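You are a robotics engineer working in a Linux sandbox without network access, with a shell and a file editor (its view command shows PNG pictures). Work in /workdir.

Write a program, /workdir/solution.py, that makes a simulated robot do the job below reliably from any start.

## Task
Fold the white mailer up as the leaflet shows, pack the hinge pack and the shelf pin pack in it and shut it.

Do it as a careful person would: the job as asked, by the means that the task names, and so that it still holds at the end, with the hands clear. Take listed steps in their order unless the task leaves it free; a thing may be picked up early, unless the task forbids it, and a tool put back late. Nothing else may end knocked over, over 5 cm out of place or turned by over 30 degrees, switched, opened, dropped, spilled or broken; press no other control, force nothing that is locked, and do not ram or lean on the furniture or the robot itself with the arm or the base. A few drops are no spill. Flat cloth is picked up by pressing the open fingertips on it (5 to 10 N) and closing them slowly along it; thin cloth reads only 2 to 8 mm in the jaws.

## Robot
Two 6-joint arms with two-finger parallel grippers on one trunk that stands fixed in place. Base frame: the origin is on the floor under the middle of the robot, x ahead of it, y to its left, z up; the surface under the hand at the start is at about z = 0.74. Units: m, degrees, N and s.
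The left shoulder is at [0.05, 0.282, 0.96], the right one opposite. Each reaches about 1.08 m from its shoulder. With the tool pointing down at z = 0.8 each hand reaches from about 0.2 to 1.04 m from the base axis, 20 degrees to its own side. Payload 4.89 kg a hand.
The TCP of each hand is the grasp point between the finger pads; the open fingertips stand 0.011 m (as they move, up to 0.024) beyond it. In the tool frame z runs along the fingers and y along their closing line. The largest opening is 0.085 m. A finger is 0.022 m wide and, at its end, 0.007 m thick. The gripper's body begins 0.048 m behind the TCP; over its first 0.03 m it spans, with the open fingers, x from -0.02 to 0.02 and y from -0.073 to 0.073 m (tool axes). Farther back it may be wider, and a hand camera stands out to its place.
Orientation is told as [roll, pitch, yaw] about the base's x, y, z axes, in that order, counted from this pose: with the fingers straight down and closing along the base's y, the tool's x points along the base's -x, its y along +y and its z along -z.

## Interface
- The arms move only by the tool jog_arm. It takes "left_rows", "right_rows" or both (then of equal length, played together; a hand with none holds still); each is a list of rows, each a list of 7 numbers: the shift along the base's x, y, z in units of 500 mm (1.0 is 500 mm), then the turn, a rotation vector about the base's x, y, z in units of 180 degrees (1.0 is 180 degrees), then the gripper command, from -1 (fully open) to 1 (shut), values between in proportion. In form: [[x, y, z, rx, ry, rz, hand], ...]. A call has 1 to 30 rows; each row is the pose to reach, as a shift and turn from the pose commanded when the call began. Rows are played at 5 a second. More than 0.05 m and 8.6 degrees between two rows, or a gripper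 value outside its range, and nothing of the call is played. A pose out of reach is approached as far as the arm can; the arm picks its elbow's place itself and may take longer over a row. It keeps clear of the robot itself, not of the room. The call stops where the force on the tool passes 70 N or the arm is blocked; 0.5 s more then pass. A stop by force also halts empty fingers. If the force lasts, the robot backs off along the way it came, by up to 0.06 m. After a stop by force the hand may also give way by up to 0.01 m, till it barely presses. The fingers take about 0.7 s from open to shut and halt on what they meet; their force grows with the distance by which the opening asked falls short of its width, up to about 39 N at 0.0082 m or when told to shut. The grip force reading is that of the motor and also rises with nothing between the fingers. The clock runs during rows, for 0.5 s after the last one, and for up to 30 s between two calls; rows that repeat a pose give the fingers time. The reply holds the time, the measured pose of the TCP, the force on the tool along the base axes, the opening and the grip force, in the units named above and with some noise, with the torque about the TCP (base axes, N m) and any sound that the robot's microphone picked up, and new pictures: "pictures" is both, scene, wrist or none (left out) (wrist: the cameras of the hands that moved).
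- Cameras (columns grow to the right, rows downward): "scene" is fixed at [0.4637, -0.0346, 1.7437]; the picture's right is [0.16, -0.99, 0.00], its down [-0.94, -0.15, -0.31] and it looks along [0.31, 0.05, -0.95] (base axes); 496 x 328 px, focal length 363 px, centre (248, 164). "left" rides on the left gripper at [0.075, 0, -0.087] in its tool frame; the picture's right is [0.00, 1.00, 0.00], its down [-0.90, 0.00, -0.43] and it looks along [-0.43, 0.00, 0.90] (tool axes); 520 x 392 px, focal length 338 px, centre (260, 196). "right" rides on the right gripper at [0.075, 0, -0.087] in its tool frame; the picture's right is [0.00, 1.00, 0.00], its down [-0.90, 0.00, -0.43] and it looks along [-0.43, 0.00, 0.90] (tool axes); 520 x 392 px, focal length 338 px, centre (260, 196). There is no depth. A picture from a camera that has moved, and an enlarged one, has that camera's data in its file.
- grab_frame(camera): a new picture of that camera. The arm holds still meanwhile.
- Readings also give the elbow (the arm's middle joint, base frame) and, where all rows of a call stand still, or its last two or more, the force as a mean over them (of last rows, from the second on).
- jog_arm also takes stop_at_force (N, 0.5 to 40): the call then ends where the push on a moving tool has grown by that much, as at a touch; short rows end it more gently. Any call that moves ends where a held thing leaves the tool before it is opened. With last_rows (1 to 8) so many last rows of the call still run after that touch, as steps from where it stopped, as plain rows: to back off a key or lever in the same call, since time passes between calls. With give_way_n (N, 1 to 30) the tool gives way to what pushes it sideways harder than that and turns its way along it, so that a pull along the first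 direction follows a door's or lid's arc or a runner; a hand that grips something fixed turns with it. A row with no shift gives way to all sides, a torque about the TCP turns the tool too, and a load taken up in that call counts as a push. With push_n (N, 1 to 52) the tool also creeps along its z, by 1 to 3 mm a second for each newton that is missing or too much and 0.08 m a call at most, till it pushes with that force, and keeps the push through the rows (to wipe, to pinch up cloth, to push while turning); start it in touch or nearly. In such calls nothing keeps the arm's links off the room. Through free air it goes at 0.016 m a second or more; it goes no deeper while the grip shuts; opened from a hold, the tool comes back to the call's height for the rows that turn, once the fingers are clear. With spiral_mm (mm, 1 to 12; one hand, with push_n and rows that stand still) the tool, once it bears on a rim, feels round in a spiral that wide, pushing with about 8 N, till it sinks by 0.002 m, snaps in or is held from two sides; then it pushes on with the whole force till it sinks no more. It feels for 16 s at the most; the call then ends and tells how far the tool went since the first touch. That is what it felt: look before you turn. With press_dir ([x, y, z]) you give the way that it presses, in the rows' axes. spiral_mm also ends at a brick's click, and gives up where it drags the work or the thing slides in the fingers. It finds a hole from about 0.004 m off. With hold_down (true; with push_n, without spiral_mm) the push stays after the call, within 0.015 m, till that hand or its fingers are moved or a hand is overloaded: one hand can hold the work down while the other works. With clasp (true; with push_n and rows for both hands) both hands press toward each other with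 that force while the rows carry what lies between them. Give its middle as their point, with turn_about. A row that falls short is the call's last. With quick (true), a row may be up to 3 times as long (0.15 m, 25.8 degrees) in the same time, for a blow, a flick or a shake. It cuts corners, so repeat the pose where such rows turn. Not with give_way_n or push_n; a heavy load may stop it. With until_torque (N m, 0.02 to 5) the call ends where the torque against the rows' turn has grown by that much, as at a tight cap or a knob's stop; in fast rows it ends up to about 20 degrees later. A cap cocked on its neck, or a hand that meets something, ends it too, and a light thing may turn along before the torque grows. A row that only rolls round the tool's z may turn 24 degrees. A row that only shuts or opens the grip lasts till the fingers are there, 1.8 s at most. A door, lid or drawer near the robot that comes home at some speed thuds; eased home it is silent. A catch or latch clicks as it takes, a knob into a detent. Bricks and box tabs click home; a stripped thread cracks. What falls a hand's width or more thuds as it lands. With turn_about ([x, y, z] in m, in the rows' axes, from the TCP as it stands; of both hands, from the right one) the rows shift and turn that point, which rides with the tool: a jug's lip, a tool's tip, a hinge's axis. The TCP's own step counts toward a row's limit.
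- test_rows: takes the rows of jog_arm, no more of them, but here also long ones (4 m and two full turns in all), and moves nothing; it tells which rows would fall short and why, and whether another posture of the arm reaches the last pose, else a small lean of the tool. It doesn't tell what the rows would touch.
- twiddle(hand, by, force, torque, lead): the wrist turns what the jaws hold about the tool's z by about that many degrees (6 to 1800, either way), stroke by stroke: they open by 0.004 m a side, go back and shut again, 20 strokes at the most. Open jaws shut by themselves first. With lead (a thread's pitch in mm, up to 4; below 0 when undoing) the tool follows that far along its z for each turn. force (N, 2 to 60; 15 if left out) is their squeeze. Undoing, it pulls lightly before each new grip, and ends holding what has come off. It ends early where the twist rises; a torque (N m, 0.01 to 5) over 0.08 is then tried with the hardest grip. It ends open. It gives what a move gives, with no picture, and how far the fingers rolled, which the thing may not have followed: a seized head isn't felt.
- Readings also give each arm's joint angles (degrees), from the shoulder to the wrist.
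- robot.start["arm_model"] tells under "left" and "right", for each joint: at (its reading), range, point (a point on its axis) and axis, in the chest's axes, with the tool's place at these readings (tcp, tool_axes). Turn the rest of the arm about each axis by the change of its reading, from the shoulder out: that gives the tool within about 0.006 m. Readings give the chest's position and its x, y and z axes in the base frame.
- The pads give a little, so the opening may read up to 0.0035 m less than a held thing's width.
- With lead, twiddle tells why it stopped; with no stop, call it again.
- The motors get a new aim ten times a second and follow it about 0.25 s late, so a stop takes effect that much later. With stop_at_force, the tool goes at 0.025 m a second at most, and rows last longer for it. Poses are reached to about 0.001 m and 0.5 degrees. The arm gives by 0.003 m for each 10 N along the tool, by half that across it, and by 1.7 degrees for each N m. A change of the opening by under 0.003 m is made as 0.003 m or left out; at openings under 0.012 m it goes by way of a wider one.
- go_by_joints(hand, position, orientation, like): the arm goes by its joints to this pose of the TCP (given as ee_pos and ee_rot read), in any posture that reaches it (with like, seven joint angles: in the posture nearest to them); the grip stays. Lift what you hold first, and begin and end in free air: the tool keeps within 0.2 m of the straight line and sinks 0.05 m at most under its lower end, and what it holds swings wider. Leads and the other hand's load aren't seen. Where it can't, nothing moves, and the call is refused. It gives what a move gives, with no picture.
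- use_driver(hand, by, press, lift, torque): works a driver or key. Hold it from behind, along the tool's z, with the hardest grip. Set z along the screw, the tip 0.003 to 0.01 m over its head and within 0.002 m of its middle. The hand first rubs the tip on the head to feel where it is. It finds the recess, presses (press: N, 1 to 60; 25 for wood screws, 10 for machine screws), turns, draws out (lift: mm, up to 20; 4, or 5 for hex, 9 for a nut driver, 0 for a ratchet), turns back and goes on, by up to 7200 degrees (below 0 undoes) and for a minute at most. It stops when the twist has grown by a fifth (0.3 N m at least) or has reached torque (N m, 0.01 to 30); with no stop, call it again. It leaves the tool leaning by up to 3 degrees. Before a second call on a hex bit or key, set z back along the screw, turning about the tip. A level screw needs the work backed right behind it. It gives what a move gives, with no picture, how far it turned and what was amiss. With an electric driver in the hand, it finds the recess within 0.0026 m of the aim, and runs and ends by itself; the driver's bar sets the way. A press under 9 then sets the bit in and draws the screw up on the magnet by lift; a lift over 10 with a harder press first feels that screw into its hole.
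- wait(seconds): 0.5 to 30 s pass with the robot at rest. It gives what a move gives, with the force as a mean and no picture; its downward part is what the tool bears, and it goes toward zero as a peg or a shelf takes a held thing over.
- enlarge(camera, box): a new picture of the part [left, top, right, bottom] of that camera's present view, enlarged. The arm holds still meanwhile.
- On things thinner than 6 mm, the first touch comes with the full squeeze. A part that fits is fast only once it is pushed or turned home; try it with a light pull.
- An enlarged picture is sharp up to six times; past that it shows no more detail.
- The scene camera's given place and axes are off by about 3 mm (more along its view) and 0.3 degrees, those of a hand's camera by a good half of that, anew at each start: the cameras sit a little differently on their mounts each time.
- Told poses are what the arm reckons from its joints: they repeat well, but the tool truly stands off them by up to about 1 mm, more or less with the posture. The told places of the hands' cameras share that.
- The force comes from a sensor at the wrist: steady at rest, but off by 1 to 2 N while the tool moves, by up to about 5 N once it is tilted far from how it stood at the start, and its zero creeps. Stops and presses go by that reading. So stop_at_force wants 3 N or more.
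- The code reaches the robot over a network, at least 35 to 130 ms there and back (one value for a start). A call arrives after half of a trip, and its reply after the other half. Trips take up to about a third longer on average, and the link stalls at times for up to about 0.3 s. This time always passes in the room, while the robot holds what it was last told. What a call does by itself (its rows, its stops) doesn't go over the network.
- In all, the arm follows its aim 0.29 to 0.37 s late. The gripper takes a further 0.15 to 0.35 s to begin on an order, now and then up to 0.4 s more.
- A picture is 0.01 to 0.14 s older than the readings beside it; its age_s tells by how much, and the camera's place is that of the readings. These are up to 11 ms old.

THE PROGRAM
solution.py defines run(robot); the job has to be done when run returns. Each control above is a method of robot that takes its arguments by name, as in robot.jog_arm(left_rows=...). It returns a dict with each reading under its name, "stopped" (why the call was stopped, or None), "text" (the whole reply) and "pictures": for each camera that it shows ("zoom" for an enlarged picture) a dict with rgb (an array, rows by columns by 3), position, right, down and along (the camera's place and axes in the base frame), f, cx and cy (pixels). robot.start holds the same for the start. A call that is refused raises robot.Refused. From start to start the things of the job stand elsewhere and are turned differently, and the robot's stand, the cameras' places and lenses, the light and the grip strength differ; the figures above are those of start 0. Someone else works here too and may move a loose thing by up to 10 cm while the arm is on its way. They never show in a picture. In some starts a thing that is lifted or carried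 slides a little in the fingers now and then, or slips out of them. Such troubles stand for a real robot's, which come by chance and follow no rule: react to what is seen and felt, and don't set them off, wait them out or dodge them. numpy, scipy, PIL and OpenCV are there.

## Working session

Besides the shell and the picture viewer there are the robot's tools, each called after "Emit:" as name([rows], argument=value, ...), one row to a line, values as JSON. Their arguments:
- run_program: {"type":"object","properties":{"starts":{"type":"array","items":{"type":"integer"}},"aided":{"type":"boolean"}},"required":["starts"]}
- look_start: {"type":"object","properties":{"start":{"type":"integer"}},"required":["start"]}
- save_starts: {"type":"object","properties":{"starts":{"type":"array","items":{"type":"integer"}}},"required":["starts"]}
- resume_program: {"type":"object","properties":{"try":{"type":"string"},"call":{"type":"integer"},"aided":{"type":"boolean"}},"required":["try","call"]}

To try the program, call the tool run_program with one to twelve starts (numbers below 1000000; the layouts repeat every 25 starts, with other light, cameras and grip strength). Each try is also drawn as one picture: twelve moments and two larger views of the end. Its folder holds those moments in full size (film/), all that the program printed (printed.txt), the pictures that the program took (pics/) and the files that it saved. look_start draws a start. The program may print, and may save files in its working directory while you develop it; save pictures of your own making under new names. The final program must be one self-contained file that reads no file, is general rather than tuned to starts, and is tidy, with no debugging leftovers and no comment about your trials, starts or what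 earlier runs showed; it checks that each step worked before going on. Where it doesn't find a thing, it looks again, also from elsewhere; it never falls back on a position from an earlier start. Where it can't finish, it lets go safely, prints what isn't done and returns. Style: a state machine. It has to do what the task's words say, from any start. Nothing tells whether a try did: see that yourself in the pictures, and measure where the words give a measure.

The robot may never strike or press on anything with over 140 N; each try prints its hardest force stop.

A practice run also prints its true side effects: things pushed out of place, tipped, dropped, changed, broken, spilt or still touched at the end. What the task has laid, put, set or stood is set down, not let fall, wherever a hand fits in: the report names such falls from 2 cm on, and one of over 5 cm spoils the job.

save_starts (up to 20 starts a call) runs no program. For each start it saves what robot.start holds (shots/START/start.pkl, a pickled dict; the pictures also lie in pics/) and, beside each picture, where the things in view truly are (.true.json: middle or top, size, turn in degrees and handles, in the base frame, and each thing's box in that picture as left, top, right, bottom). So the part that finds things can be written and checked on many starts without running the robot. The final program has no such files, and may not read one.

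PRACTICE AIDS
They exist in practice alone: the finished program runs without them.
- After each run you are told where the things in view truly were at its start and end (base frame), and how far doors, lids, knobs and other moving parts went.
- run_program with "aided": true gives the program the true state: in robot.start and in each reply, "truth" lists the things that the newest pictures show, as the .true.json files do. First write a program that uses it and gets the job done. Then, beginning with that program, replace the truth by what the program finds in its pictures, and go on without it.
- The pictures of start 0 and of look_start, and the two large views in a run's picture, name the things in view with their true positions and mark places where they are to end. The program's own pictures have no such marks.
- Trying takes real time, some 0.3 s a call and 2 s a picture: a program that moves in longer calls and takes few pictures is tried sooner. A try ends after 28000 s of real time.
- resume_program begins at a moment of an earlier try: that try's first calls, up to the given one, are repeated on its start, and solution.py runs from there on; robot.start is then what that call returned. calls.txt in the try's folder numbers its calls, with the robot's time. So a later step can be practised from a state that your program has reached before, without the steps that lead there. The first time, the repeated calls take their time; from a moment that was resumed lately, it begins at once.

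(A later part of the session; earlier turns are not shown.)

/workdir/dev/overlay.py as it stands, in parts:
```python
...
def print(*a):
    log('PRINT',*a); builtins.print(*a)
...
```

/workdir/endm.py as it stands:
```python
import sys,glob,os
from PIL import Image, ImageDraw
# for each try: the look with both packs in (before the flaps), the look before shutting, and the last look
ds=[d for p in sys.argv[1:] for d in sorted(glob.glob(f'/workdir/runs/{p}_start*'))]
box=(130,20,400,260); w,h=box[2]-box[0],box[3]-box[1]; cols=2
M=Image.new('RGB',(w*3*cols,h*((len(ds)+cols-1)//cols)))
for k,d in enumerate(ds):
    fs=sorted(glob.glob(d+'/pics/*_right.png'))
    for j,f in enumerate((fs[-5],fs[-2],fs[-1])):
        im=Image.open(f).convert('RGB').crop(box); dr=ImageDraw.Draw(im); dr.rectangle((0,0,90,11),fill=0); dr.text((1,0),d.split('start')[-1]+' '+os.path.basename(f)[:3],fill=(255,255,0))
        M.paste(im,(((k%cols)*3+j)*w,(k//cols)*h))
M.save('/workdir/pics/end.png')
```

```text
truly, parts that move: white mailer front wall turns from 90 (shut) to 0 (open) degrees: 0 at the start, -2.3 to 148.5 on the way, 89.2 at the end; white mailer left front ear turns from 90 (shut) to 0 (open) degrees: -0 at the start, -34.9 to 164.2 on the way, 89.4 at the end; white mailer right front ear turns from 90 (shut) to 0 (open) degrees: -0 at the start, -34.9 to 161.6 on the way, 89.4 at the end; white mailer right lid wing turns from 90 (shut) to 0 (open) degrees: 0 at the start, 0 to 162.8 on the way, 94.1 at the end; white mailer right inner wall turns from 90 (shut) to 0 (open) degrees: 0 at the start, 0 to 108.7 on the way, 87.3 at the end; white mailer right back ear turns from 90 (shut) to 0 (open) degrees: 0 at the start, -6 to 160.7 on the way, 89.4 at the end; white mailer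 left outer wall turns from 90 (shut) to 0 (open) degrees: -0 at the start, -0 to 90.5 on the way, 89.5 at the end; white mailer right outer wall turns from 90 (shut) to 0 (open) degrees: -0 at the start, -0 to 90.5 on the way, 89.5 at the end
The mailer is folded, packed and shut.

start 2004: the program ran to its end; ended at 552 s after 268 calls; force stops 0; side effects: none; picture: runs/086_start2004/film.png
truly, at the start (base frame, m): white mailer middle [0.732, -0.009, 0.741], turned 148.0 degrees; hinge pack middle [0.765, 0.38, 0.749], turned 3.0 degrees; white mailer inside top [0.73, -0.012, 0.743], turned 148.0 degrees; shelf pin pack middle [0.971, -0.128, 0.749], turned 83.0 degrees; white mailer tuck flap middle [0.611, -0.201, 0.741], turned to -0.0 degrees (shut 90.0, open 0.0); white mailer lid middle [0.65, -0.14, 0.741], turned to -0.0 degrees (shut 90.0, open 0.0); white mailer left lid wing middle [0.739, -0.197, 0.741], turned to 0.0 degrees (shut 90.0, open 0.0); white mailer right lid wing middle [0.56, -0.084, 0.741], turned to 0.0 degrees (shut 90.0, open 0.0); white mailer back wall middle [0.691, -0.075, 0.741], turned to -0.0 degrees (shut 90.0, open 0.0); white mailer left back ear middle [0.791, -0.136, 0.741], turned to 0.0 degrees (shut 90.0, open 0.0); white mailer right back ear middle [0.592, -0.011, 0.741], turned to 0.0 degrees (shut 90.0, open 0.0); white mailer right inner wall middle [0.577, 0.089, 0.741], turned to 0.0 degrees (shut 90.0, open 0.0); white mailer right front ear middle [0.674, 0.118, 0.741], turned to -0.0 degrees (shut 90.0, open 0.0); white mailer right wall top middle [0.602, 0.074, 0.741], turned to -0.0 degrees (shut 90.0, open 0.0); white mailer right outer wall middle [0.627, 0.058, 0.741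], turned to -0.0 degrees (shut 90.0, open 0.0); white mailer left outer wall middle [0.838, -0.076, 0.741], turned to -0.0 degrees (shut 90.0, open 0.0)
truly, at the end (base frame, m): white mailer middle [0.644, -0.003, 0.741], turned -91.0 degrees; white mailer right wall top middle [0.643, -0.098, 0.794], turned to 91.8 degrees (shut 90.0, open 0.0); white mailer lid middle [0.645, -0.003, 0.792], turned to 91.3 degrees (shut 90.0, open 0.0); white mailer right lid wing middle [0.644, -0.088, 0.773], turned to 96.3 degrees (shut 90.0, open 0.0); white mailer right inner wall middle [0.643, -0.094, 0.769], turned to 87.4 degrees (shut 90.0, open 0.0); white mailer right outer wall middle [0.643, -0.101, 0.768], turned to 89.5 degrees (shut 90.0, open 0.0); white mailer left wall top middle [0.645, 0.092, 0.794], turned to 93.2 degrees (shut 90.0, open 0.0); white mailer front wall middle [0.592, -0.002, 0.768], turned to 89.1 degrees (shut 90.0, open 0.0); white mailer tuck flap middle [0.595, -0.002, 0.767], turned to 88.2 degrees (shut 90.0, open 0.0); white mailer left front ear middle [0.616, 0.093, 0.767], turned to 89.4 degrees (shut 90.0, open 0.0); white mailer back wall middle [0.695, -0.003, 0.768], turned to 91.4 degrees (shut 90.0, open 0.0); white mailer left lid wing middle [0.646, 0.082, 0.773], turned to 95.8 degrees (shut 90.0, open 0.0); white mailer left inner wall middle [0.645, 0.089, 0.768], turned to 86.0 degrees (shut 90.0, open 0.0); white mailer left outer wall middle [0.645, 0.096, 0.768], turned to 89.5 degrees (shut 90.0, open 0.0)
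truly, parts that move: white mailer tuck flap turns from 90 (shut) to 0 (open) degrees: -0 at the start, -4.4 to 116.5 on the way, 88.2 at the end; white mailer lid turns from 90 (shut) to 0 (open) degrees: -0 at the start, -30.2 to 91.3 on the way, 91.3 at the end; white mailer left lid wing turns from 90 (shut) to 0 (open) degrees: 0 at the start, 0 to 163.8 on the way, 95.8 at the end; white mailer right lid wing turns from 90 (shut) to 0 (open) degrees: 0 at the start, 0 to 165.6 on the way, 96.3 at the end; white mailer back wall turns from 90 (shut) to 0 (open) degrees: -0 at the start, -0.1 to 137.8 on the way, 91.4 at the end; white mailer left back ear turns from 90 (shut) to 0 (open) degrees: 0 at the start, -6.5 to 160.1 on the way, 89.4 at the end; white mailer right back ear turns from 90 (shut) to 0 (open) degrees: 0 at the start, -6.5 to 162.6 on the way, 89.4 at the end; white mailer right inner wall turns from 90 (shut) to 0 (open) degrees: 0 at the start, 0 to 110.1 on the way, 87.4 at the end
The mailer is folded, packed and shut.

start 2007: the program ran to its end; ended at 540 s after 248 calls; force stops 0; side effects: none; picture: runs/086_start2007/film.png
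truly, at the start (base frame, m): white mailer middle [0.591, 0.133, 0.741], turned -89.0 degrees; hinge pack middle [0.771, 0.345, 0.749], turned 156.0 degrees; white mailer inside top [0.595, 0.134, 0.743], turned -89.0 degrees; shelf pin pack middle [0.861, -0.042, 0.749], turned 48.0 degrees; white mailer right inner wall middle [0.594, -0.05, 0.741], turned to 0.0 degrees (shut 90.0, open 0.0); white mailer right wall top middle [0.593, -0.021, 0.741], turned to 0.0 degrees (shut 90.0, open 0.0); white mailer left inner wall middle [0.588, 0.317, 0.741], turned to 0.0 degrees (shut 90.0, open 0.0); white mailer left wall top middle [0.589, 0.288, 0.741], turned to 0.0 degrees (shut 90.0, open 0.0); white mailer right outer wall middle [0.593, 0.008, 0.741], turned to -0.0 degrees (shut 90.0, open 0.0); white mailer right back ear middle [0.669, 0.017, 0.741], turned to 0.0 degrees (shut 90.0, open 0.0); white mailer left back ear middle [0.666, 0.252, 0.741], turned to 0.0 degrees (shut 90.0, open 0.0); white mailer left outer wall middle [0.589, 0.258, 0.741], turned to -0.0 degrees (shut 90.0, open 0.0); white mailer right front ear middle [0.516, 0.015, 0.741], turned to -0.0 degrees (shut 90.0, open 0.0); white mailer left lid wing middle [0.745, 0.242, 0.741], turned to 0.0 degrees (shut 90.0, open 0.0); white mailer right lid wing middle [0.748, 0.03, 0.741], turned to 0.0 degrees (shut 90.0, open 0.0); white mailer left front ear middle [0.513, 0.25, 0.741], turned to -0.0 degrees (shut 90.0, open 0.0)
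truly, at the end (base frame, m): white mailer middle [0.589, 0.009, 0.741], turned -93.0 degrees; hinge pack middle [0.595, 0.04, 0.752], turned 178.0 degrees; white mailer right wall top middle [0.584, -0.086, 0.794], turned to 92.2 degrees (shut 90.0, open 0.0); white mailer lid middle [0.59, 0.009, 0.792], turned to 91.3 degrees (shut 90.0, open 0.0); white mailer right lid wing middle [0.585, -0.076, 0.773], turned to 94.4 degrees (shut 90.0, open 0.0); white mailer right inner wall middle [0.584, -0.082, 0.769], turned to 87.1 degrees (shut 90.0, open 0.0); white mailer right outer wall middle [0.584, -0.089, 0.768], turned to 89.5 degrees (shut 90.0, open 0.0); white mailer left wall top middle [0.595, 0.104, 0.794], turned to 93.6 degrees (shut 90.0, open 0.0); white mailer front wall middle [0.538, 0.012, 0.768], turned to 89.1 degrees (shut 90.0, open 0.0); white mailer tuck flap middle [0.541, 0.012, 0.767], turned to 88.2 degrees (shut 90.0, open 0.0); white mailer left front ear middle [0.565, 0.106, 0.767], turned to 89.4 degrees (shut 90.0, open 0.0); white mailer back wall middle [0.64, 0.006, 0.768], turned to 91.3 degrees (shut 90.0, open 0.0); white mailer left lid wing middle [0.595, 0.094, 0.773], turned to 95.5 degrees (shut 90.0, open 0.0); white mailer left inner wall middle [0.595, 0.1, 0.768], turned to 85.6 degrees (shut 90.0, open 0.0); white mailer left outer wall middle [0.595, 0.108, 0.768], turned to 89.5 degrees (shut 90.0, open 0.0)
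truly, parts that move: white mailer right inner wall turns from 90 (shut) to 0 (open) degrees: 0 at the start, 0 to 109.2 on the way, 87.1 at the end; white mailer right wall top turns from 90 (shut) to 0 (open) degrees: 0 at the start, 0 to 98.9 on the way, 92.2 at the end; white mailer left inner wall turns from 90 (shut) to 0 (open) degrees: 0 at the start, 0 to 109.2 on the way, 85.6 at the end; white mailer left wall top turns from 90 (shut) to 0 (open) degrees: 0 at the start, 0 to 98.6 on the way, 93.6 at the end; white mailer right outer wall turns from 90 (shut) to 0 (open) degrees: -0 at the start, -0 to 90.5 on the way, 89.5 at the end; white mailer right back ear turns from 90 (shut) to 0 (open) degrees: 0 at the start, -6.8 to 161.1 on the way, 89.4 at the end; white mailer left back ear turns from 90 (shut) to 0 (open) degrees: 0 at the start, -6.8 to 162.9 on the way, 89.4 at the end; white mailer left outer wall turns from 90 (shut) to 0 (open) degrees: -0 at the start, -0 to 90.5 on the way, 89.5 at the end
The mailer is folded, packed and shut.

start 2009: the program ran to its end; ended at 573 s after 264 calls; force stops 0; side effects: none; picture: runs/086_start2009/film.png
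truly, at the start (base frame, m): white mailer middle [0.766, 0.036, 0.741], turned 79.0 degrees; hinge pack middle [0.827, 0.521, 0.749], turned -104.0 degrees; white mailer inside top [0.762, 0.037, 0.743], turned 79.0 degrees; shelf pin pack middle [0.986, -0.082, 0.749], turned -33.0 degrees; white mailer right lid wing middle [0.635, 0.171, 0.741], turned to 0.0 degrees (shut 90.0, open 0.0); white mailer right back ear middle [0.714, 0.166, 0.741], turned to 0.0 degrees (shut 90.0, open 0.0); white mailer left lid wing middle [0.593, -0.037, 0.741], turned to 0.0 degrees (shut 90.0, open 0.0); white mailer left back ear middle [0.668, -0.064, 0.741], turned to 0.0 degrees (shut 90.0, open 0.0); white mailer right inner wall middle [0.802, 0.217, 0.741], turned to 0.0 degrees (shut 90.0, open 0.0); white mailer left inner wall middle [0.73, -0.144, 0.741], turned to 0.0 degrees (shut 90.0, open 0.0); white mailer tuck flap middle [0.543, 0.081, 0.741], turned to -0.0 degrees (shut 90.0, open 0.0); white mailer right wall top middle [0.797, 0.188, 0.741], turned to -0.0 degrees (shut 90.0, open 0.0); white mailer left wall top middle [0.736, -0.115, 0.741], turned to 0.0 degrees (shut 90.0, open 0.0); white mailer lid middle [0.615, 0.067, 0.741], turned to -0.0 degrees (shut 90.0, open 0.0); white mailer right outer wall middle [0.791, 0.159, 0.741], turned to -0.0 degrees (shut 90.0, open 0.0); white mailer left outer wall middle [0.742, -0.086, 0.741], turned to -0.0 degrees (shut 90.0, open 0.0)
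truly, at the end (base frame, m): white mailer middle [0.646, -0.001, 0.741], turned -94.0 degrees; white mailer inside top [0.65, -0.001, 0.743], turned -94.0 degrees; shelf pin pack middle [0.647, -0.03, 0.752], turned -4.0 degrees; white mailer right wall top middle [0.639, -0.095, 0.794], turned to 91.4 degrees (shut 90.0, open 0.0); white mailer lid middle [0.646, -0.001, 0.792], turned to 91.2 degrees (shut 90.0, open 0.0); white mailer right lid wing middle [0.64, -0.086, 0.773], turned to 95.2 degrees (shut 90.0, open 0.0); white mailer right inner wall middle [0.639, -0.092, 0.769], turned to 87.8 degrees (shut 90.0, open 0.0); white mailer right outer wall middle [0.638, -0.099, 0.768], turned to 89.5 degrees (shut 90.0, open 0.0); white mailer left wall top middle [0.653, 0.094, 0.794], turned to 93.8 degrees (shut 90.0, open 0.0); white mailer front wall middle [0.594, 0.003, 0.768], turned to 89.0 degrees (shut 90.0, open 0.0); white mailer tuck flap middle [0.597, 0.003, 0.767], turned to 88.3 degrees (shut 90.0, open 0.0); white mailer left front ear middle [0.623, 0.097, 0.767], turned to 89.4 degrees (shut 90.0, open 0.0); white mailer back wall middle [0.696, -0.004, 0.768], turned to 91.4 degrees (shut 90.0, open 0.0); white mailer left lid wing middle [0.653, 0.084, 0.773], turned to 95.3 degrees (shut 90.0, open 0.0); white mailer left inner wall middle [0.653, 0.091, 0.768], turned to 85.4 degrees (shut 90.0, open 0.0); white mailer left outer wall middle [0.653, 0.098, 0.768], turned to 89.5 degrees (shut 90.0, open 0.0)
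truly, parts that move: white mailer right lid wing turns from 90 (shut) to 0 (open) degrees: 0 at the start, 0 to 162.8 on the way, 95.2 at the end; white mailer right back ear turns from 90 (shut) to 0 (open) degrees: 0 at the start, -6.4 to 161.4 on the way, 89.4 at the end; white mailer left lid wing turns from 90 (shut) to 0 (open) degrees: 0 at the start, 0 to 163.2 on the way, 95.3 at the end; white mailer left back ear turns from 90 (shut) to 0 (open) degrees: 0 at the start, -6.4 to 163.5 on the way, 89.4 at the end; white mailer right inner wall turns from 90 (shut) to 0 (open) degrees: 0 at the start, 0 to 109.4 on the way, 87.8 at the end; white mailer left inner wall turns from 90 (shut) to 0 (open) degrees: 0 at the start, 0 to 108.9 on the way, 85.4 at the end; white mailer tuck flap turns from 90 (shut) to 0 (open) degrees: -0 at the start, -5.3 to 117.8 on the way, 88.3 at the end; white mailer right wall top turns from 90 (shut) to 0 (open) degrees: -0 at the start, -0 to 98.3 on the way, 91.4 at the end
The mailer is folded, packed and shut.

start 2012: the program ran to its end; ended at 596 s after 266 calls; force stops 0; side effects: none; picture: runs/086_start2012/film.png
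truly, at the start (base frame, m): white mailer middle [0.885, -0.053, 0.741], turned 96.0 degrees; hinge pack middle [0.834, 0.224, 0.749], turned 30.0 degrees; white mailer inside top [0.881, -0.054, 0.743], turned 96.0 degrees; shelf pin pack middle [0.883, -0.341, 0.749], turned -64.0 degrees; white mailer right lid wing middle [0.72, 0.035, 0.741], turned to 0.0 degrees (shut 90.0, open 0.0); white mailer right back ear middle [0.797, 0.055, 0.741], turned to 0.0 degrees (shut 90.0, open 0.0); white mailer right inner wall middle [0.866, 0.129, 0.741], turned to 0.0 degrees (shut 90.0, open 0.0); white mailer right wall top middle [0.869, 0.101, 0.741], turned to -0.0 degrees (shut 90.0, open 0.0); white mailer right outer wall middle [0.872, 0.071, 0.741], turned to -0.0 degrees (shut 90.0, open 0.0); white mailer tuck flap middle [0.66, -0.078, 0.741], turned to -0.0 degrees (shut 90.0, open 0.0); white mailer lid middle [0.732, -0.07, 0.741], turned to -0.0 degrees (shut 90.0, open 0.0); white mailer left lid wing middle [0.743, -0.176, 0.741], turned to 0.0 degrees (shut 90.0, open 0.0); white mailer back wall middle [0.808, -0.062, 0.741], turned to -0.0 degrees (shut 90.0, open 0.0); white mailer left back ear middle [0.822, -0.178, 0.741], turned to 0.0 degrees (shut 90.0, open 0.0)
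truly, at the end (base frame, m): white mailer middle [0.768, 0.0, 0.741], turned -88.0 degrees; white mailer right wall top middle [0.771, -0.095, 0.794], turned to 91.1 degrees (shut 90.0, open 0.0); white mailer lid middle [0.768, 0.0, 0.792], turned to 91.2 degrees (shut 90.0, open 0.0); white mailer right lid wing middle [0.771, -0.086, 0.773], turned to 93.8 degrees (shut 90.0, open 0.0); white mailer right inner wall middle [0.771, -0.092, 0.769], turned to 88.2 degrees (shut 90.0, open 0.0); white mailer right outer wall middle [0.771, -0.099, 0.768], turned to 89.5 degrees (shut 90.0, open 0.0); white mailer left wall top middle [0.764, 0.095, 0.794], turned to 93.1 degrees (shut 90.0, open 0.0); white mailer front wall middle [0.716, -0.002, 0.768], turned to 89.0 degrees (shut 90.0, open 0.0); white mailer tuck flap middle [0.719, -0.002, 0.767], turned to 88.3 degrees (shut 90.0, open 0.0); white mailer left front ear middle [0.735, 0.094, 0.767], turned to 89.4 degrees (shut 90.0, open 0.0); white mailer back wall middle [0.818, 0.001, 0.768], turned to 91.4 degrees (shut 90.0, open 0.0); white mailer left lid wing middle [0.765, 0.085, 0.773], turned to 95.5 degrees (shut 90.0, open 0.0); white mailer left inner wall middle [0.764, 0.091, 0.768], turned to 86.2 degrees (shut 90.0, open 0.0); white mailer left outer wall middle [0.764, 0.098, 0.768], turned to 89.5 degrees (shut 90.0, open 0.0)
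truly, parts that move: white mailer right lid wing turns from 90 (shut) to 0 (open) degrees: 0 at the start, 0 to 162 on the way, 93.8 at the end; white mailer right back ear turns from 90 (shut) to 0 (open) degrees: 0 at the start, -6.6 to 160.7 on the way, 89.4 at the end; white mailer right inner wall turns from 90 (shut) to 0 (open) degrees: 0 at the start, 0 to 108.8 on the way, 88.2 at the end; white mailer right wall top turns from 90 (shut) to 0 (open) degrees: -0 at the start, -0 to 98.5 on the way, 91.1 at the end; white mailer right outer wall turns from 90 (shut) to 0 (open) degrees: -0 at the start, -0 to 90.5 on the way, 89.5 at the end; white mailer tuck flap turns from 90 (shut) to 0 (open) degrees: -0 at the start, -5.7 to 118.4 on the way, 88.3 at the end; white mailer lid turns from 90 (shut) to 0 (open) degrees: -0 at the start, -29.5 to 91.2 on the way, 91.2 at the end; white mailer left lid wing turns from 90 (shut) to 0 (open) degrees: 0 at the start, 0 to 163 on the way, 95.5 at the end
The mailer is folded, packed and shut.

start 2014: the program ran to its end; ended at 583 s after 267 calls; force stops 0; side effects: none; picture: runs/086_start2014/film.png
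truly, at the start (base frame, m): white mailer middle [0.871, 0.059, 0.741], turned 116.0 degrees; hinge pack middle [0.863, 0.273, 0.749], turned 118.0 degrees; white mailer inside top [0.868, 0.057, 0.743], turned 116.0 degrees; shelf pin pack middle [0.832, -0.308, 0.749], turned 62.0 degrees; white mailer left lid wing middle [0.779, -0.105, 0.741], turned to 0.0 degrees (shut 90.0, open 0.0); white mailer tuck flap middle [0.668, -0.042, 0.741], turned to -0.0 degrees (shut 90.0, open 0.0); white mailer lid middle [0.733, -0.01, 0.741], turned to -0.0 degrees (shut 90.0, open 0.0); white mailer left back ear middle [0.855, -0.08, 0.741], turned to 0.0 degrees (shut 90.0, open 0.0); white mailer back wall middle [0.801, 0.024, 0.741], turned to -0.0 degrees (shut 90.0, open 0.0); white mailer right lid wing middle [0.685, 0.085, 0.741], turned to 0.0 degrees (shut 90.0, open 0.0); white mailer left wall top middle [0.94, -0.08, 0.741], turned to -0.0 degrees (shut 90.0, open 0.0); white mailer left outer wall middle [0.927, -0.053, 0.741], turned to -0.0 degrees (shut 90.0, open 0.0); white mailer left inner wall middle [0.953, -0.106, 0.741], turned to 0.0 degrees (shut 90.0, open 0.0); white mailer right back ear middle [0.751, 0.13, 0.741], turned to 0.0 degrees (shut 90.0, open 0.0)
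truly, at the end (base frame, m): white mailer middle [0.698, -0.003, 0.741], turned -93.0 degrees; white mailer right wall top middle [0.694, -0.098, 0.795], turned to 86.0 degrees (shut 90.0, open 0.0); white mailer lid middle [0.699, -0.003, 0.792], turned to 91.2 degrees (shut 90.0, open 0.0); white mailer right lid wing middle [0.695, -0.088, 0.773], turned to 93.8 degrees (shut 90.0, open 0.0); white mailer right inner wall middle [0.694, -0.094, 0.769], turned to 93.2 degrees (shut 90.0, open 0.0); white mailer right outer wall middle [0.694, -0.101, 0.768], turned to 89.5 degrees (shut 90.0, open 0.0); white mailer left wall top middle [0.703, 0.092, 0.794], turned to 92.2 degrees (shut 90.0, open 0.0); white mailer front wall middle [0.646, -0.001, 0.768], turned to 89.0 degrees (shut 90.0, open 0.0); white mailer tuck flap middle [0.649, -0.001, 0.767], turned to 88.3 degrees (shut 90.0, open 0.0); white mailer left front ear middle [0.673, 0.093, 0.767], turned to 89.4 degrees (shut 90.0, open 0.0); white mailer back wall middle [0.749, -0.005, 0.768], turned to 91.4 degrees (shut 90.0, open 0.0); white mailer left inner wall middle [0.702, 0.088, 0.769], turned to 87.0 degrees (shut 90.0, open 0.0); white mailer left outer wall middle [0.703, 0.096, 0.768], turned to 89.5 degrees (shut 90.0, open 0.0)
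truly, parts that move: white mailer left lid wing turns from 90 (shut) to 0 (open) degrees: 0 at the start, 0 to 165.7 on the way, 96.6 at the end; white mailer tuck flap turns from 90 (shut) to 0 (open) degrees: -0 at the start, -5.3 to 118.7 on the way, 88.3 at the end; white mailer lid turns from 90 (shut) to 0 (open) degrees: -0 at the start, -29.5 to 91.2 on the way, 91.2 at the end; white mailer left back ear turns from 90 (shut) to 0 (open) degrees: 0 at the start, -6.7 to 162 on the way, 89.4 at the end; white mailer back wall turns from 90 (shut) to 0 (open) degrees: -0 at the start, -0 to 137.9 on the way, 91.4 at the end; white mailer right lid wing turns from 90 (shut) to 0 (open) degrees: 0 at the start, 0 to 160.7 on the way, 93.8 at the end; white mailer left wall top turns from 90 (shut) to 0 (open) degrees: -0 at the start, -0 to 98.4 on the way, 92.2 at the end; white mailer left outer wall turns from 90 (shut) to 0 (open) degrees: -0 at the start, -0 to 90.5 on the way, 89.5 at the end
The mailer is folded, packed and shut.

start 2016: the program ran to its end; ended at 542 s after 249 calls; force stops 0; side effects: none; picture: runs/086_start2016/film.png
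truly, at the start (base frame, m): white mailer middle [0.727, -0.057, 0.741], turned -160.0 degrees; hinge pack middle [0.839, 0.129, 0.749], turned -156.0 degrees; white mailer inside top [0.728, -0.061, 0.743], turned -160.0 degrees; shelf pin pack middle [0.87, -0.458, 0.749], turned -18.0 degrees; white mailer right lid wing middle [0.68, -0.239, 0.741], turned to 0.0 degrees (shut 90.0, open 0.0); white mailer tuck flap middle [0.805, -0.271, 0.741], turned to -0.0 degrees (shut 90.0, open 0.0); white mailer lid middle [0.78, -0.202, 0.741], turned to -0.0 degrees (shut 90.0, open 0.0); white mailer right back ear middle [0.643, -0.169, 0.741], turned to 0.0 degrees (shut 90.0, open 0.0); white mailer right front ear middle [0.591, -0.025, 0.741], turned to -0.0 degrees (shut 90.0, open 0.0); white mailer front wall middle [0.7, 0.016, 0.741], turned to 0.0 degrees (shut 90.0, open 0.0); white mailer back wall middle [0.754, -0.131, 0.741], turned to -0.0 degrees (shut 90.0, open 0.0); white mailer right outer wall middle [0.609, -0.1, 0.741], turned to -0.0 degrees (shut 90.0, open 0.0); white mailer right wall top middle [0.581, -0.11, 0.741], turned to -0.0 degrees (shut 90.0, open 0.0); white mailer right inner wall middle [0.554, -0.12, 0.741], turned to -0.0 degrees (shut 90.0, open 0.0); white mailer left lid wing middle [0.88, -0.167, 0.741], turned to 0.0 degrees (shut 90.0, open 0.0); white mailer left front ear middle [0.811, 0.055, 0.741], turned to -0.0 degrees (shut 90.0, open 0.0)
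truly, at the end (base frame, m): white mailer middle [0.646, 0.0, 0.741], turned -89.0 degrees; shelf pin pack middle [0.65, -0.028, 0.752], turned 2.0 degrees; white mailer right wall top middle [0.647, -0.095, 0.794], turned to 92.1 degrees (shut 90.0, open 0.0); white mailer lid middle [0.646, 0.0, 0.792], turned to 91.3 degrees (shut 90.0, open 0.0); white mailer right lid wing middle [0.648, -0.086, 0.773], turned to 94.2 degrees (shut 90.0, open 0.0); white mailer right inner wall middle [0.647, -0.091, 0.769], turned to 87.2 degrees (shut 90.0, open 0.0); white mailer right outer wall middle [0.648, -0.099, 0.768], turned to 89.5 degrees (shut 90.0, open 0.0); white mailer left wall top middle [0.645, 0.095, 0.794], turned to 94.0 degrees (shut 90.0, open 0.0); white mailer front wall middle [0.594, -0.001, 0.768], turned to 89.1 degrees (shut 90.0, open 0.0); white mailer tuck flap middle [0.597, -0.001, 0.767], turned to 88.2 degrees (shut 90.0, open 0.0); white mailer left front ear middle [0.615, 0.095, 0.767], turned to 89.4 degrees (shut 90.0, open 0.0); white mailer back wall middle [0.697, 0.001, 0.768], turned to 91.3 degrees (shut 90.0, open 0.0); white mailer left lid wing middle [0.645, 0.085, 0.773], turned to 96.7 degrees (shut 90.0, open 0.0); white mailer left inner wall middle [0.645, 0.091, 0.768], turned to 85.2 degrees (shut 90.0, open 0.0); white mailer left outer wall middle [0.645, 0.099, 0.768], turned to 89.5 degrees (shut 90.0, open 0.0)
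truly, parts that move: white mailer right lid wing turns from 90 (shut) to 0 (open) degrees: 0 at the start, 0 to 161.1 on the way, 94.2 at the end; white mailer tuck flap turns from 90 (shut) to 0 (open) degrees: -0 at the start, -3.6 to 118.5 on the way, 88.2 at the end; white mailer lid turns from 90 (shut) to 0 (open) degrees: -0 at the start, -29.8 to 91.3 on the way, 91.3 at the end; white mailer right back ear turns from 90 (shut) to 0 (open) degrees: 0 at the start, -6 to 160.7 on the way, 89.4 at the end; white mailer right front ear turns from 90 (shut) to 0 (open) degrees: -0 at the start, -33.9 to 164.4 on the way, 89.4 at the end; white mailer front wall turns from 90 (shut) to 0 (open) degrees: 0 at the start, -2.4 to 148.3 on the way, 89.1 at the end; white mailer back wall turns from 90 (shut) to 0 (open) degrees: -0 at the start, -0.1 to 137.5 on the way, 91.3 at the end; white mailer right outer wall turns from 90 (shut) to 0 (open) degrees: -0 at the start, -0 to 90.5 on the way, 89.5 at the end
The mailer is folded, packed and shut.

start 2019: the program ran to its end; ended at 628 s after 275 calls; force stops 0; side effects: none; picture: runs/086_start2019/film.png
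truly, at the start (base frame, m): white mailer middle [0.867, -0.136, 0.741], turned 87.0 degrees; hinge pack middle [0.927, 0.248, 0.749], turned -49.0 degrees; white mailer inside top [0.863, -0.136, 0.743], turned 87.0 degrees; shelf pin pack middle [0.972, -0.445, 0.749], turned 142.0 degrees; white mailer left lid wing middle [0.707, -0.234, 0.741], turned to 0.0 degrees (shut 90.0, open 0.0); white mailer left back ear middle [0.784, -0.249, 0.741], turned to 0.0 degrees (shut 90.0, open 0.0); white mailer left inner wall middle [0.857, -0.32, 0.741], turned to 0.0 degrees (shut 90.0, open 0.0); white mailer tuck flap middle [0.641, -0.124, 0.741], turned to -0.0 degrees (shut 90.0, open 0.0); white mailer right lid wing middle [0.718, -0.022, 0.741], turned to 0.0 degrees (shut 90.0, open 0.0); white mailer left wall top middle [0.859, -0.291, 0.741], turned to -0.0 degrees (shut 90.0, open 0.0); white mailer lid middle [0.713, -0.128, 0.741], turned to -0.0 degrees (shut 90.0, open 0.0); white mailer left outer wall middle [0.861, -0.261, 0.741], turned to -0.0 degrees (shut 90.0, open 0.0); white mailer right back ear middle [0.798, -0.015, 0.741], turned to 0.0 degrees (shut 90.0, open 0.0); white mailer back wall middle [0.789, -0.132, 0.741], turned to -0.0 degrees (shut 90.0, open 0.0); white mailer right inner wall middle [0.878, 0.047, 0.741], turned to 0.0 degrees (shut 90.0, open 0.0); white mailer right wall top middle [0.876, 0.018, 0.741], turned to -0.0 degrees (shut 90.0, open 0.0)
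truly, at the end (base frame, m): white mailer middle [0.746, -0.001, 0.741], turned -93.0 degrees; shelf pin pack middle [0.748, -0.03, 0.752], turned 176.0 degrees; white mailer right wall top middle [0.741, -0.096, 0.794], turned to 92.1 degrees (shut 90.0, open 0.0); white mailer lid middle [0.746, -0.001, 0.792], turned to 91.3 degrees (shut 90.0, open 0.0); white mailer right lid wing middle [0.742, -0.087, 0.773], turned to 92.5 degrees (shut 90.0, open 0.0); white mailer right inner wall middle [0.742, -0.092, 0.769], turned to 87.1 degrees (shut 90.0, open 0.0); white mailer right outer wall middle [0.741, -0.099, 0.768], turned to 89.5 degrees (shut 90.0, open 0.0); white mailer left wall top middle [0.75, 0.094, 0.794], turned to 92.0 degrees (shut 90.0, open 0.0); white mailer front wall middle [0.694, 0.002, 0.768], turned to 89.1 degrees (shut 90.0, open 0.0); white mailer tuck flap middle [0.697, 0.001, 0.767], turned to 88.3 degrees (shut 90.0, open 0.0); white mailer left front ear middle [0.721, 0.096, 0.767], turned to 89.4 degrees (shut 90.0, open 0.0); white mailer back wall middle [0.797, -0.003, 0.768], turned to 91.4 degrees (shut 90.0, open 0.0); white mailer left lid wing middle [0.75, 0.084, 0.773], turned to 96.0 degrees (shut 90.0, open 0.0); white mailer left inner wall middle [0.75, 0.09, 0.769], turned to 87.2 degrees (shut 90.0, open 0.0); white mailer left outer wall middle [0.75, 0.098, 0.768], turned to 89.5 degrees (shut 90.0, open 0.0)
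truly, parts that move: white mailer left lid wing turns from 90 (shut) to 0 (open) degrees: 0 at the start, -0.1 to 164.7 on the way, 96 at the end; white mailer left back ear turns from 90 (shut) to 0 (open) degrees: 0 at the start, -5.5 to 162.2 on the way, 89.4 at the end; white mailer left inner wall turns from 90 (shut) to 0 (open) degrees: 0 at the start, 0 to 109.2 on the way, 87.2 at the end; white mailer tuck flap turns from 90 (shut) to 0 (open) degrees: -0 at the start, -3.5 to 117.1 on the way, 88.3 at the end; white mailer right lid wing turns from 90 (shut) to 0 (open) degrees: 0 at the start, 0 to 162 on the way, 92.5 at the end; white mailer left wall top turns from 90 (shut) to 0 (open) degrees: -0 at the start, -0 to 98.5 on the way, 92 at the end; white mailer lid turns from 90 (shut) to 0 (open) degrees: -0 at the start, -29.7 to 91.3 on the way, 91.3 at the end; white mailer left outer wall turns from 90 (shut) to 0 (open) degrees: -0 at the start, -0 to 90.5 on the way, 89.5 at the end
The mailer is folded, packed and shut.

start 2021: the program ran to its end; ended at 557 s after 259 calls; force stops 0; side effects: none; picture: runs/086_start2021/film.png
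truly, at the start (base frame, m): white mailer middle [0.736, 0.048, 0.741], turned 134.0 degrees; hinge pack middle [0.749, 0.268, 0.749], turned -119.0 degrees; white mailer inside top [0.733, 0.045, 0.743], turned 134.0 degrees; shelf pin pack middle [0.658, -0.264, 0.749], turned 22.0 degrees; white mailer left lid wing middle [0.698, -0.136, 0.741], turned to 0.0 degrees (shut 90.0, open 0.0); white mailer tuck flap middle [0.572, -0.109, 0.741], turned to -0.0 degrees (shut 90.0, open 0.0); white mailer lid middle [0.625, -0.059, 0.741], turned to -0.0 degrees (shut 90.0, open 0.0); white mailer right inner wall middle [0.609, 0.181, 0.741], turned to 0.0 degrees (shut 90.0, open 0.0); white mailer left back ear middle [0.762, -0.09, 0.741], turned to 0.0 degrees (shut 90.0, open 0.0); white mailer right wall top middle [0.629, 0.16, 0.741], turned to -0.0 degrees (shut 90.0, open 0.0); white mailer right front ear middle [0.71, 0.186, 0.741], turned to -0.0 degrees (shut 90.0, open 0.0); white mailer right outer wall middle [0.649, 0.138, 0.741], turned to -0.0 degrees (shut 90.0, open 0.0); white mailer back wall middle [0.68, -0.006, 0.741], turned to -0.0 degrees (shut 90.0, open 0.0); white mailer right lid wing middle [0.551, 0.017, 0.741], turned to 0.0 degrees (shut 90.0, open 0.0); white mailer right back ear middle [0.599, 0.08, 0.741], turned to 0.0 degrees (shut 90.0, open 0.0); white mailer left outer wall middle [0.823, -0.042, 0.741], turned to -0.0 degrees (shut 90.0, open 0.0)
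truly, at the end (base frame, m): white mailer middle [0.592, 0.003, 0.741], turned -90.0 degrees; white mailer right wall top middle [0.591, -0.093, 0.794], turned to 91.4 degrees (shut 90.0, open 0.0); white mailer lid middle [0.592, 0.003, 0.792], turned to 91.4 degrees (shut 90.0, open 0.0); white mailer right lid wing middle [0.592, -0.083, 0.773], turned to 95.2 degrees (shut 90.0, open 0.0); white mailer right inner wall middle [0.591, -0.089, 0.769], turned to 87.8 degrees (shut 90.0, open 0.0); white mailer right outer wall middle [0.591, -0.096, 0.768], turned to 89.5 degrees (shut 90.0, open 0.0); white mailer left wall top middle [0.592, 0.098, 0.794], turned to 92.7 degrees (shut 90.0, open 0.0); white mailer front wall middle [0.54, 0.003, 0.768], turned to 89.2 degrees (shut 90.0, open 0.0); white mailer tuck flap middle [0.543, 0.003, 0.767], turned to 88.1 degrees (shut 90.0, open 0.0); white mailer left front ear middle [0.562, 0.098, 0.767], turned to 89.4 degrees (shut 90.0, open 0.0); white mailer back wall middle [0.643, 0.002, 0.768], turned to 91.3 degrees (shut 90.0, open 0.0); white mailer left lid wing middle [0.592, 0.088, 0.773], turned to 96.1 degrees (shut 90.0, open 0.0); white mailer left inner wall middle [0.592, 0.094, 0.768], turned to 86.5 degrees (shut 90.0, open 0.0); white mailer left outer wall middle [0.592, 0.101, 0.768], turned to 89.5 degrees (shut 90.0, open 0.0)
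truly, parts that move: white mailer left lid wing turns from 90 (shut) to 0 (open) degrees: 0 at the start, 0 to 164.3 on the way, 96.1 at the end; white mailer tuck flap turns from 90 (shut) to 0 (open) degrees: -0 at the start, -3.6 to 117.4 on the way, 88.1 at the end; white mailer lid turns from 90 (shut) to 0 (open) degrees: -0 at the start, -30.5 to 91.4 on the way, 91.4 at the end; white mailer right inner wall turns from 90 (shut) to 0 (open) degrees: 0 at the start, 0 to 109.3 on the way, 87.8 at the end; white mailer left back ear turns from 90 (shut) to 0 (open) degrees: 0 at the start, -5.7 to 162.8 on the way, 89.4 at the end; white mailer right wall top turns from 90 (shut) to 0 (open) degrees: -0 at the start, -0 to 98.6 on the way, 91.4 at the end; white mailer right front ear turns from 90 (shut) to 0 (open) degrees: -0 at the start, -33.3 to 163.1 on the way, 89.4 at the end; white mailer right outer wall turns from 90 (shut) to 0 (open) degrees: -0 at the start, -0 to 90.5 on the way, 89.5 at the end
The mailer is folded, packed and shut.

start 2023: the program ran to its end; ended at 563 s after 267 calls; force stops 0; side effects: none; picture: runs/086_start2023/film.png
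truly, at the start (base frame, m): white mailer middle [0.776, 0.095, 0.741], turned 30.0 degrees; hinge pack middle [0.676, 0.38, 0.749], turned 6.0 degrees; white mailer inside top [0.774, 0.099, 0.743], turned 30.0 degrees; shelf pin pack middle [0.766, -0.103, 0.749], turned -104.0 degrees; white mailer tuck flap middle [0.664, 0.293, 0.741], turned to -0.0 degrees (shut 90.0, open 0.0); white mailer lid middle [0.7, 0.23, 0.741], turned to -0.0 degrees (shut 90.0, open 0.0); white mailer right lid wing middle [0.791, 0.283, 0.741], turned to 0.0 degrees (shut 90.0, open 0.0); white mailer left inner wall middle [0.616, 0.005, 0.741], turned to -0.0 degrees (shut 90.0, open 0.0); white mailer left lid wing middle [0.607, 0.178, 0.741], turned to 0.0 degrees (shut 90.0, open 0.0); white mailer left wall top middle [0.641, 0.019, 0.741], turned to -0.0 degrees (shut 90.0, open 0.0); white mailer left front ear middle [0.712, -0.029, 0.741], turned to -0.0 degrees (shut 90.0, open 0.0); white mailer left outer wall middle [0.667, 0.034, 0.741], turned to -0.0 degrees (shut 90.0, open 0.0); white mailer back wall middle [0.737, 0.163, 0.741], turned to -0.0 degrees (shut 90.0, open 0.0); white mailer right back ear middle [0.84, 0.22, 0.741], turned to 0.0 degrees (shut 90.0, open 0.0); white mailer left back ear middle [0.636, 0.104, 0.741], turned to 0.0 degrees (shut 90.0, open 0.0)
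truly, at the end (base frame, m): white mailer middle [0.692, -0.005, 0.741], turned -93.0 degrees; white mailer right wall top middle [0.688, -0.101, 0.794], turned to 92.2 degrees (shut 90.0, open 0.0); white mailer lid middle [0.693, -0.005, 0.792], turned to 91.3 degrees (shut 90.0, open 0.0); white mailer right lid wing middle [0.689, -0.091, 0.773], turned to 93.9 degrees (shut 90.0, open 0.0); white mailer right inner wall middle [0.688, -0.097, 0.769], turned to 87.0 degrees (shut 90.0, open 0.0); white mailer right outer wall middle [0.688, -0.104, 0.768], turned to 89.5 degrees (shut 90.0, open 0.0); white mailer left wall top middle [0.697, 0.09, 0.794], turned to 93.7 degrees (shut 90.0, open 0.0); white mailer front wall middle [0.64, -0.003, 0.768], turned to 89.1 degrees (shut 90.0, open 0.0); white mailer tuck flap middle [0.643, -0.003, 0.767], turned to 88.2 degrees (shut 90.0, open 0.0); white mailer left front ear middle [0.667, 0.091, 0.767], turned to 89.4 degrees (shut 90.0, open 0.0); white mailer back wall middle [0.743, -0.008, 0.768], turned to 91.3 degrees (shut 90.0, open 0.0); white mailer left lid wing middle [0.697, 0.08, 0.773], turned to 94.0 degrees (shut 90.0, open 0.0); white mailer left inner wall middle [0.696, 0.086, 0.768], turned to 85.5 degrees (shut 90.0, open 0.0); white mailer left outer wall middle [0.697, 0.093, 0.768], turned to 89.5 degrees (shut 90.0, open 0.0)
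truly, parts that move: white mailer tuck flap turns from 90 (shut) to 0 (open) degrees: -0 at the start, -5 to 121.2 on the way, 88.2 at the end; white mailer lid turns from 90 (shut) to 0 (open) degrees: -0 at the start, -29.6 to 91.3 on the way, 91.3 at the end; white mailer right lid wing turns from 90 (shut) to 0 (open) degrees: 0 at the start, 0 to 160.9 on the way, 93.9 at the end; white mailer left inner wall turns from 90 (shut) to 0 (open) degrees: -0 at the start, -0 to 109.3 on the way, 85.5 at the end; white mailer left lid wing turns from 90 (shut) to 0 (open) degrees: 0 at the start, 0 to 160.8 on the way, 94 at the end; white mailer left wall top turns from 90 (shut) to 0 (open) degrees: -0 at the start, -0 to 98.4 on the way, 93.7 at the end; white mailer left front ear turns from 90 (shut) to 0 (open) degrees: -0 at the start, -29.4 to 164.7 on the way, 89.4 at the end; white mailer left outer wall turns from 90 (shut) to 0 (open) degrees: -0 at the start, -0 to 90.5 on the way, 89.5 at the end
The mailer is folded, packed and shut.
```

```bash
cd /workdir && python3 endm.py 086 && python3 - <<'E'
def L(r): return [l.split() for l in open(f'/workdir/runs/{r}/calls.txt')]
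a,b=L('086_start1064'),L('086_start2014')
print(a[0],len(a),len(b))
def seq(c):
    out=[];t=0
    for x in c:
        out.append(f"{x[0]}:{x[3][0]}{float(x[1])-t:.1f}"); t=float(x[1])
    return ' '.join(out)
print(seq(a)); print(); print(seq(b))
E
ls runs/086_start1064/film
```

```text
['1', '2.7', 's', 'jog_arm'] 268 267
1:j2.7 2:g0.1 3:j3.5 4:g0.1 5:g0.1 6:t0.2 7:j2.5 8:j1.3 9:g0.1 10:j1.3 11:g0.1 12:j1.8 13:j1.5 14:j2.3 15:j0.9 16:j2.3 17:j2.1 18:j1.7 19:j1.6 20:g0.1 21:t0.1 22:j2.5 23:j1.3 24:g0.1 25:j1.1 26:g0.1 27:j1.2 28:j1.6 29:j2.5 30:j1.1 31:j2.3 32:j2.1 33:j1.7 34:j1.5 35:g0.1 36:j2.5 37:g0.1 38:g0.1 39:j2.6 40:j1.6 41:j4.4 42:j0.9 43:j2.9 44:g0.1 45:g0.1 46:j2.8 47:j1.5 48:j11.5 49:j0.9 50:j3.2 51:g0.1 52:g0.1 53:j2.8 54:j1.4 55:j10.9 56:j0.9 57:j3.1 58:g0.1 59:g0.1 60:j2.7 61:j1.5 62:j3.8 63:j0.9 64:j3.0 65:g0.1 66:g0.2 67:j3.9 68:j1.5 69:j8.8 70:j0.9 71:j3.1 72:g0.1 73:g0.1 74:j2.7 75:j1.5 76:j1.4 77:j1.0 78:j2.9 79:g0.1 80:g0.0 81:j2.9 82:g0.1 83:g0.1 84:j4.8 85:j1.5 86:j1.0 87:j2.4 88:j1.1 89:j1.7 90:j4.7 91:w6.5 92:j4.0 93:j1.3 94:j4.2 95:g0.1 96:g0.1 97:j3.9 98:j1.3 99:j1.7 100:j2.1 101:j5.1 102:w6.6 103:j2.3 104:j1.3 105:j2.7 106:g0.1 107:g0.1 108:j7.0 109:j2.6 110:j2.5 111:j1.5 112:j2.5 113:j3.1 114:w2.6 115:j2.5 116:j2.3 117:j3.3 118:w2.6 119:j2.5 120:j3.0 121:j4.2 122:g0.0 123:g0.2 124:j7.6 125:j2.5 126:j2.5 127:j1.3 128:j2.6 129:j3.0 130:w2.6 131:j2.5 132:j2.4 133:j3.3 134:w2.5 135:j2.5 136:j3.9 137:j4.1 138:g0.2 139:g0.1 140:j7.0 141:j2.4 142:j2.9 143:j3.5 144:j2.3 145:j2.9 146:j2.9 147:j1.1 148:j1.2 149:j2.7 150:j2.7 151:j2.9 152:j1.5 153:j2.9 154:j0.9 155:j2.5 156:j3.9 157:j2.7 158:j1.3 159:j2.7 160:j3.5 161:j3.2 162:j1.1 163:j1.0 164:j2.8 165:j2.7 166:j2.9 167:j1.5 168:j2.2 169:j2.5 170:j3.9 171:j2.7 172:j2.0 173:j3.5 174:j2.5 175:j2.7 176:g0.1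 177:g0.1 178:t5.4 179:t0.1 180:j2.3 181:j1.3 182:g0.1 183:j1.2 184:g0.1 185:j1.7 186:j1.6 187:j2.3 188:j0.9 189:j2.7 190:j1.9 191:j1.1 192:j1.9 193:j1.7 194:j1.5 195:j2.5 196:g0.4 197:g0.1 198:t0.4 199:t0.1 200:j2.6 201:j1.3 202:g0.1 203:j1.2 204:g0.1 205:j1.1 206:j1.6 207:j2.6 208:j0.9 209:j2.7 210:j1.9 211:j1.1 212:j2.3 213:j1.7 214:j1.5 215:j2.3 216:g0.1 217:g0.1 218:j3.4 219:j2.3 220:j2.5 221:j1.3 222:j2.1 223:j3.1 224:w5.6 225:j2.1 226:j3.7 227:j4.1 228:g0.1 229:g0.1 230:j4.3 231:j2.2 232:j2.5 233:j1.5 234:j1.9 235:j3.1 236:w5.6 237:j2.1 238:j3.2 239:j4.1 240:g0.1 241:g0.1 242:j4.8 243:j2.2 244:j2.7 245:j1.3 246:j5.2 247:j2.9 248:j3.3 249:w4.6 250:j3.9 251:j1.1 252:j3.7 253:j4.8 254:g0.0 255:g0.2 256:j6.9 257:j2.1 258:j3.5 259:j5.1 260:j2.3 261:j0.9 262:j2.7 263:j4.1 264:j2.6 265:j6.0 266:j4.1 267:g0.1 268:g0.1

1:j2.5 2:g0.1 3:j3.9 4:g0.1 5:g0.1 6:t0.2 7:j2.7 8:j1.3 9:g0.0 10:j1.2 11:g0.1 12:j1.1 13:j1.7 14:j2.3 15:j0.9 16:j2.3 17:j2.1 18:j1.7 19:j1.5 20:g0.1 21:t0.1 22:j2.5 23:j1.3 24:g0.0 25:j1.2 26:g0.1 27:j1.8 28:j1.6 29:j2.4 30:j0.9 31:j2.3 32:j2.1 33:j1.7 34:j1.7 35:g0.0 36:j2.7 37:g0.0 38:g0.1 39:j2.6 40:j1.5 41:j4.5 42:j1.0 43:j2.9 44:g0.0 45:g0.1 46:j2.6 47:j1.5 48:j11.5 49:j0.9 50:j3.3 51:g0.1 52:g0.0 53:j2.8 54:j1.5 55:j10.6 56:j1.1 57:j3.2 58:g0.0 59:g0.1 60:j2.8 61:j1.5 62:j8.6 63:j0.9 64:j3.2 65:g0.0 66:g0.1 67:j3.9 68:j1.5 69:j8.9 70:j0.9 71:j3.1 72:g0.1 73:g0.1 74:j2.7 75:j1.5 76:j2.3 77:j1.0 78:j2.9 79:g0.0 80:g0.1 81:j3.1 82:g0.0 83:g0.1 84:j4.7 85:j1.6 86:j1.0 87:j2.3 88:j1.1 89:j1.7 90:j4.7 91:w6.6 92:j4.0 93:j1.3 94:j4.2 95:g0.1 96:g0.1 97:j3.7 98:j1.3 99:j1.7 100:j2.1 101:j5.1 102:w6.6 103:j2.3 104:j1.3 105:j2.8 106:g0.1 107:g0.0 108:j7.0 109:j2.5 110:j2.9 111:j1.5 112:j2.5 113:j3.1 114:w2.6 115:j2.5 116:j2.3 117:j3.3 118:w2.6 119:j2.5 120:j3.7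 121:j4.1 122:g0.1 123:g0.1 124:j7.0 125:j2.6 126:j2.5 127:j1.3 128:j2.5 129:j3.1 130:w2.6 131:j2.5 132:j2.3 133:j3.5 134:w2.5 135:j2.5 136:j3.0 137:j4.1 138:g0.0 139:g0.1 140:j7.0 141:j2.3 142:j3.0 143:j3.5 144:j2.3 145:j2.9 146:j2.9 147:j1.1 148:j1.1 149:j2.7 150:j2.7 151:j2.9 152:j1.5 153:j2.3 154:j2.5 155:j3.9 156:j2.8 157:j2.2 158:j2.5 159:j2.9 160:j3.1 161:j1.1 162:j2.0 163:j2.7 164:j3.7 165:j2.9 166:j1.5 167:j2.3 168:j2.5 169:j3.9 170:j2.8 171:j2.2 172:j2.9 173:j1.9 174:j2.8 175:g0.1 176:g0.0 177:t5.4 178:t0.1 179:j2.3 180:j1.3 181:g0.1 182:j1.1 183:g0.1 184:j1.8 185:j1.7 186:j2.3 187:j0.9 188:j2.7 189:j1.9 190:j1.1 191:j1.9 192:j1.7 193:j1.5 194:j2.5 195:g0.0 196:g0.1 197:t0.3 198:t0.1 199:j2.2 200:j1.3 201:g0.0 202:j1.2 203:g0.1 204:j1.8 205:j1.6 206:j2.4 207:j0.9 208:j2.7 209:j1.9 210:j1.2 211:j2.0 212:j1.7 213:j1.6 214:j2.4 215:g0.0 216:g0.1 217:j3.5 218:j2.3 219:j2.5 220:j1.3 221:j1.9 222:j3.2 223:w5.5 224:j2.1 225:j3.8 226:j4.1 227:g0.0 228:g0.1 229:j4.6 230:j2.3 231:j2.5 232:j1.4 233:j1.9 234:j3.1 235:w5.5 236:j2.1 237:j3.2 238:j4.1 239:g0.0 240:g0.1 241:j4.6 242:j2.3 243:j2.5 244:j1.3 245:j4.3 246:j2.1 247:j3.3 248:w4.6 249:j3.7 250:j1.1 251:j3.3 252:j4.7 253:g0.0 254:g0.2 255:j6.8 256:j2.1 257:j3.5 258:j4.3 259:j2.3 260:j1.1 261:j2.1 262:j4.1 263:j2.5 264:j6.1 265:j4.1 266:g0.1 267:g0.0
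00_0s.png
01_21s.png
02_42s.png
03_77s.png
04_109s.png
05_143s.png
06_201s.png
07_254s.png
08_319s.png
09_396s.png
10_492s.png
11_583s.png
```

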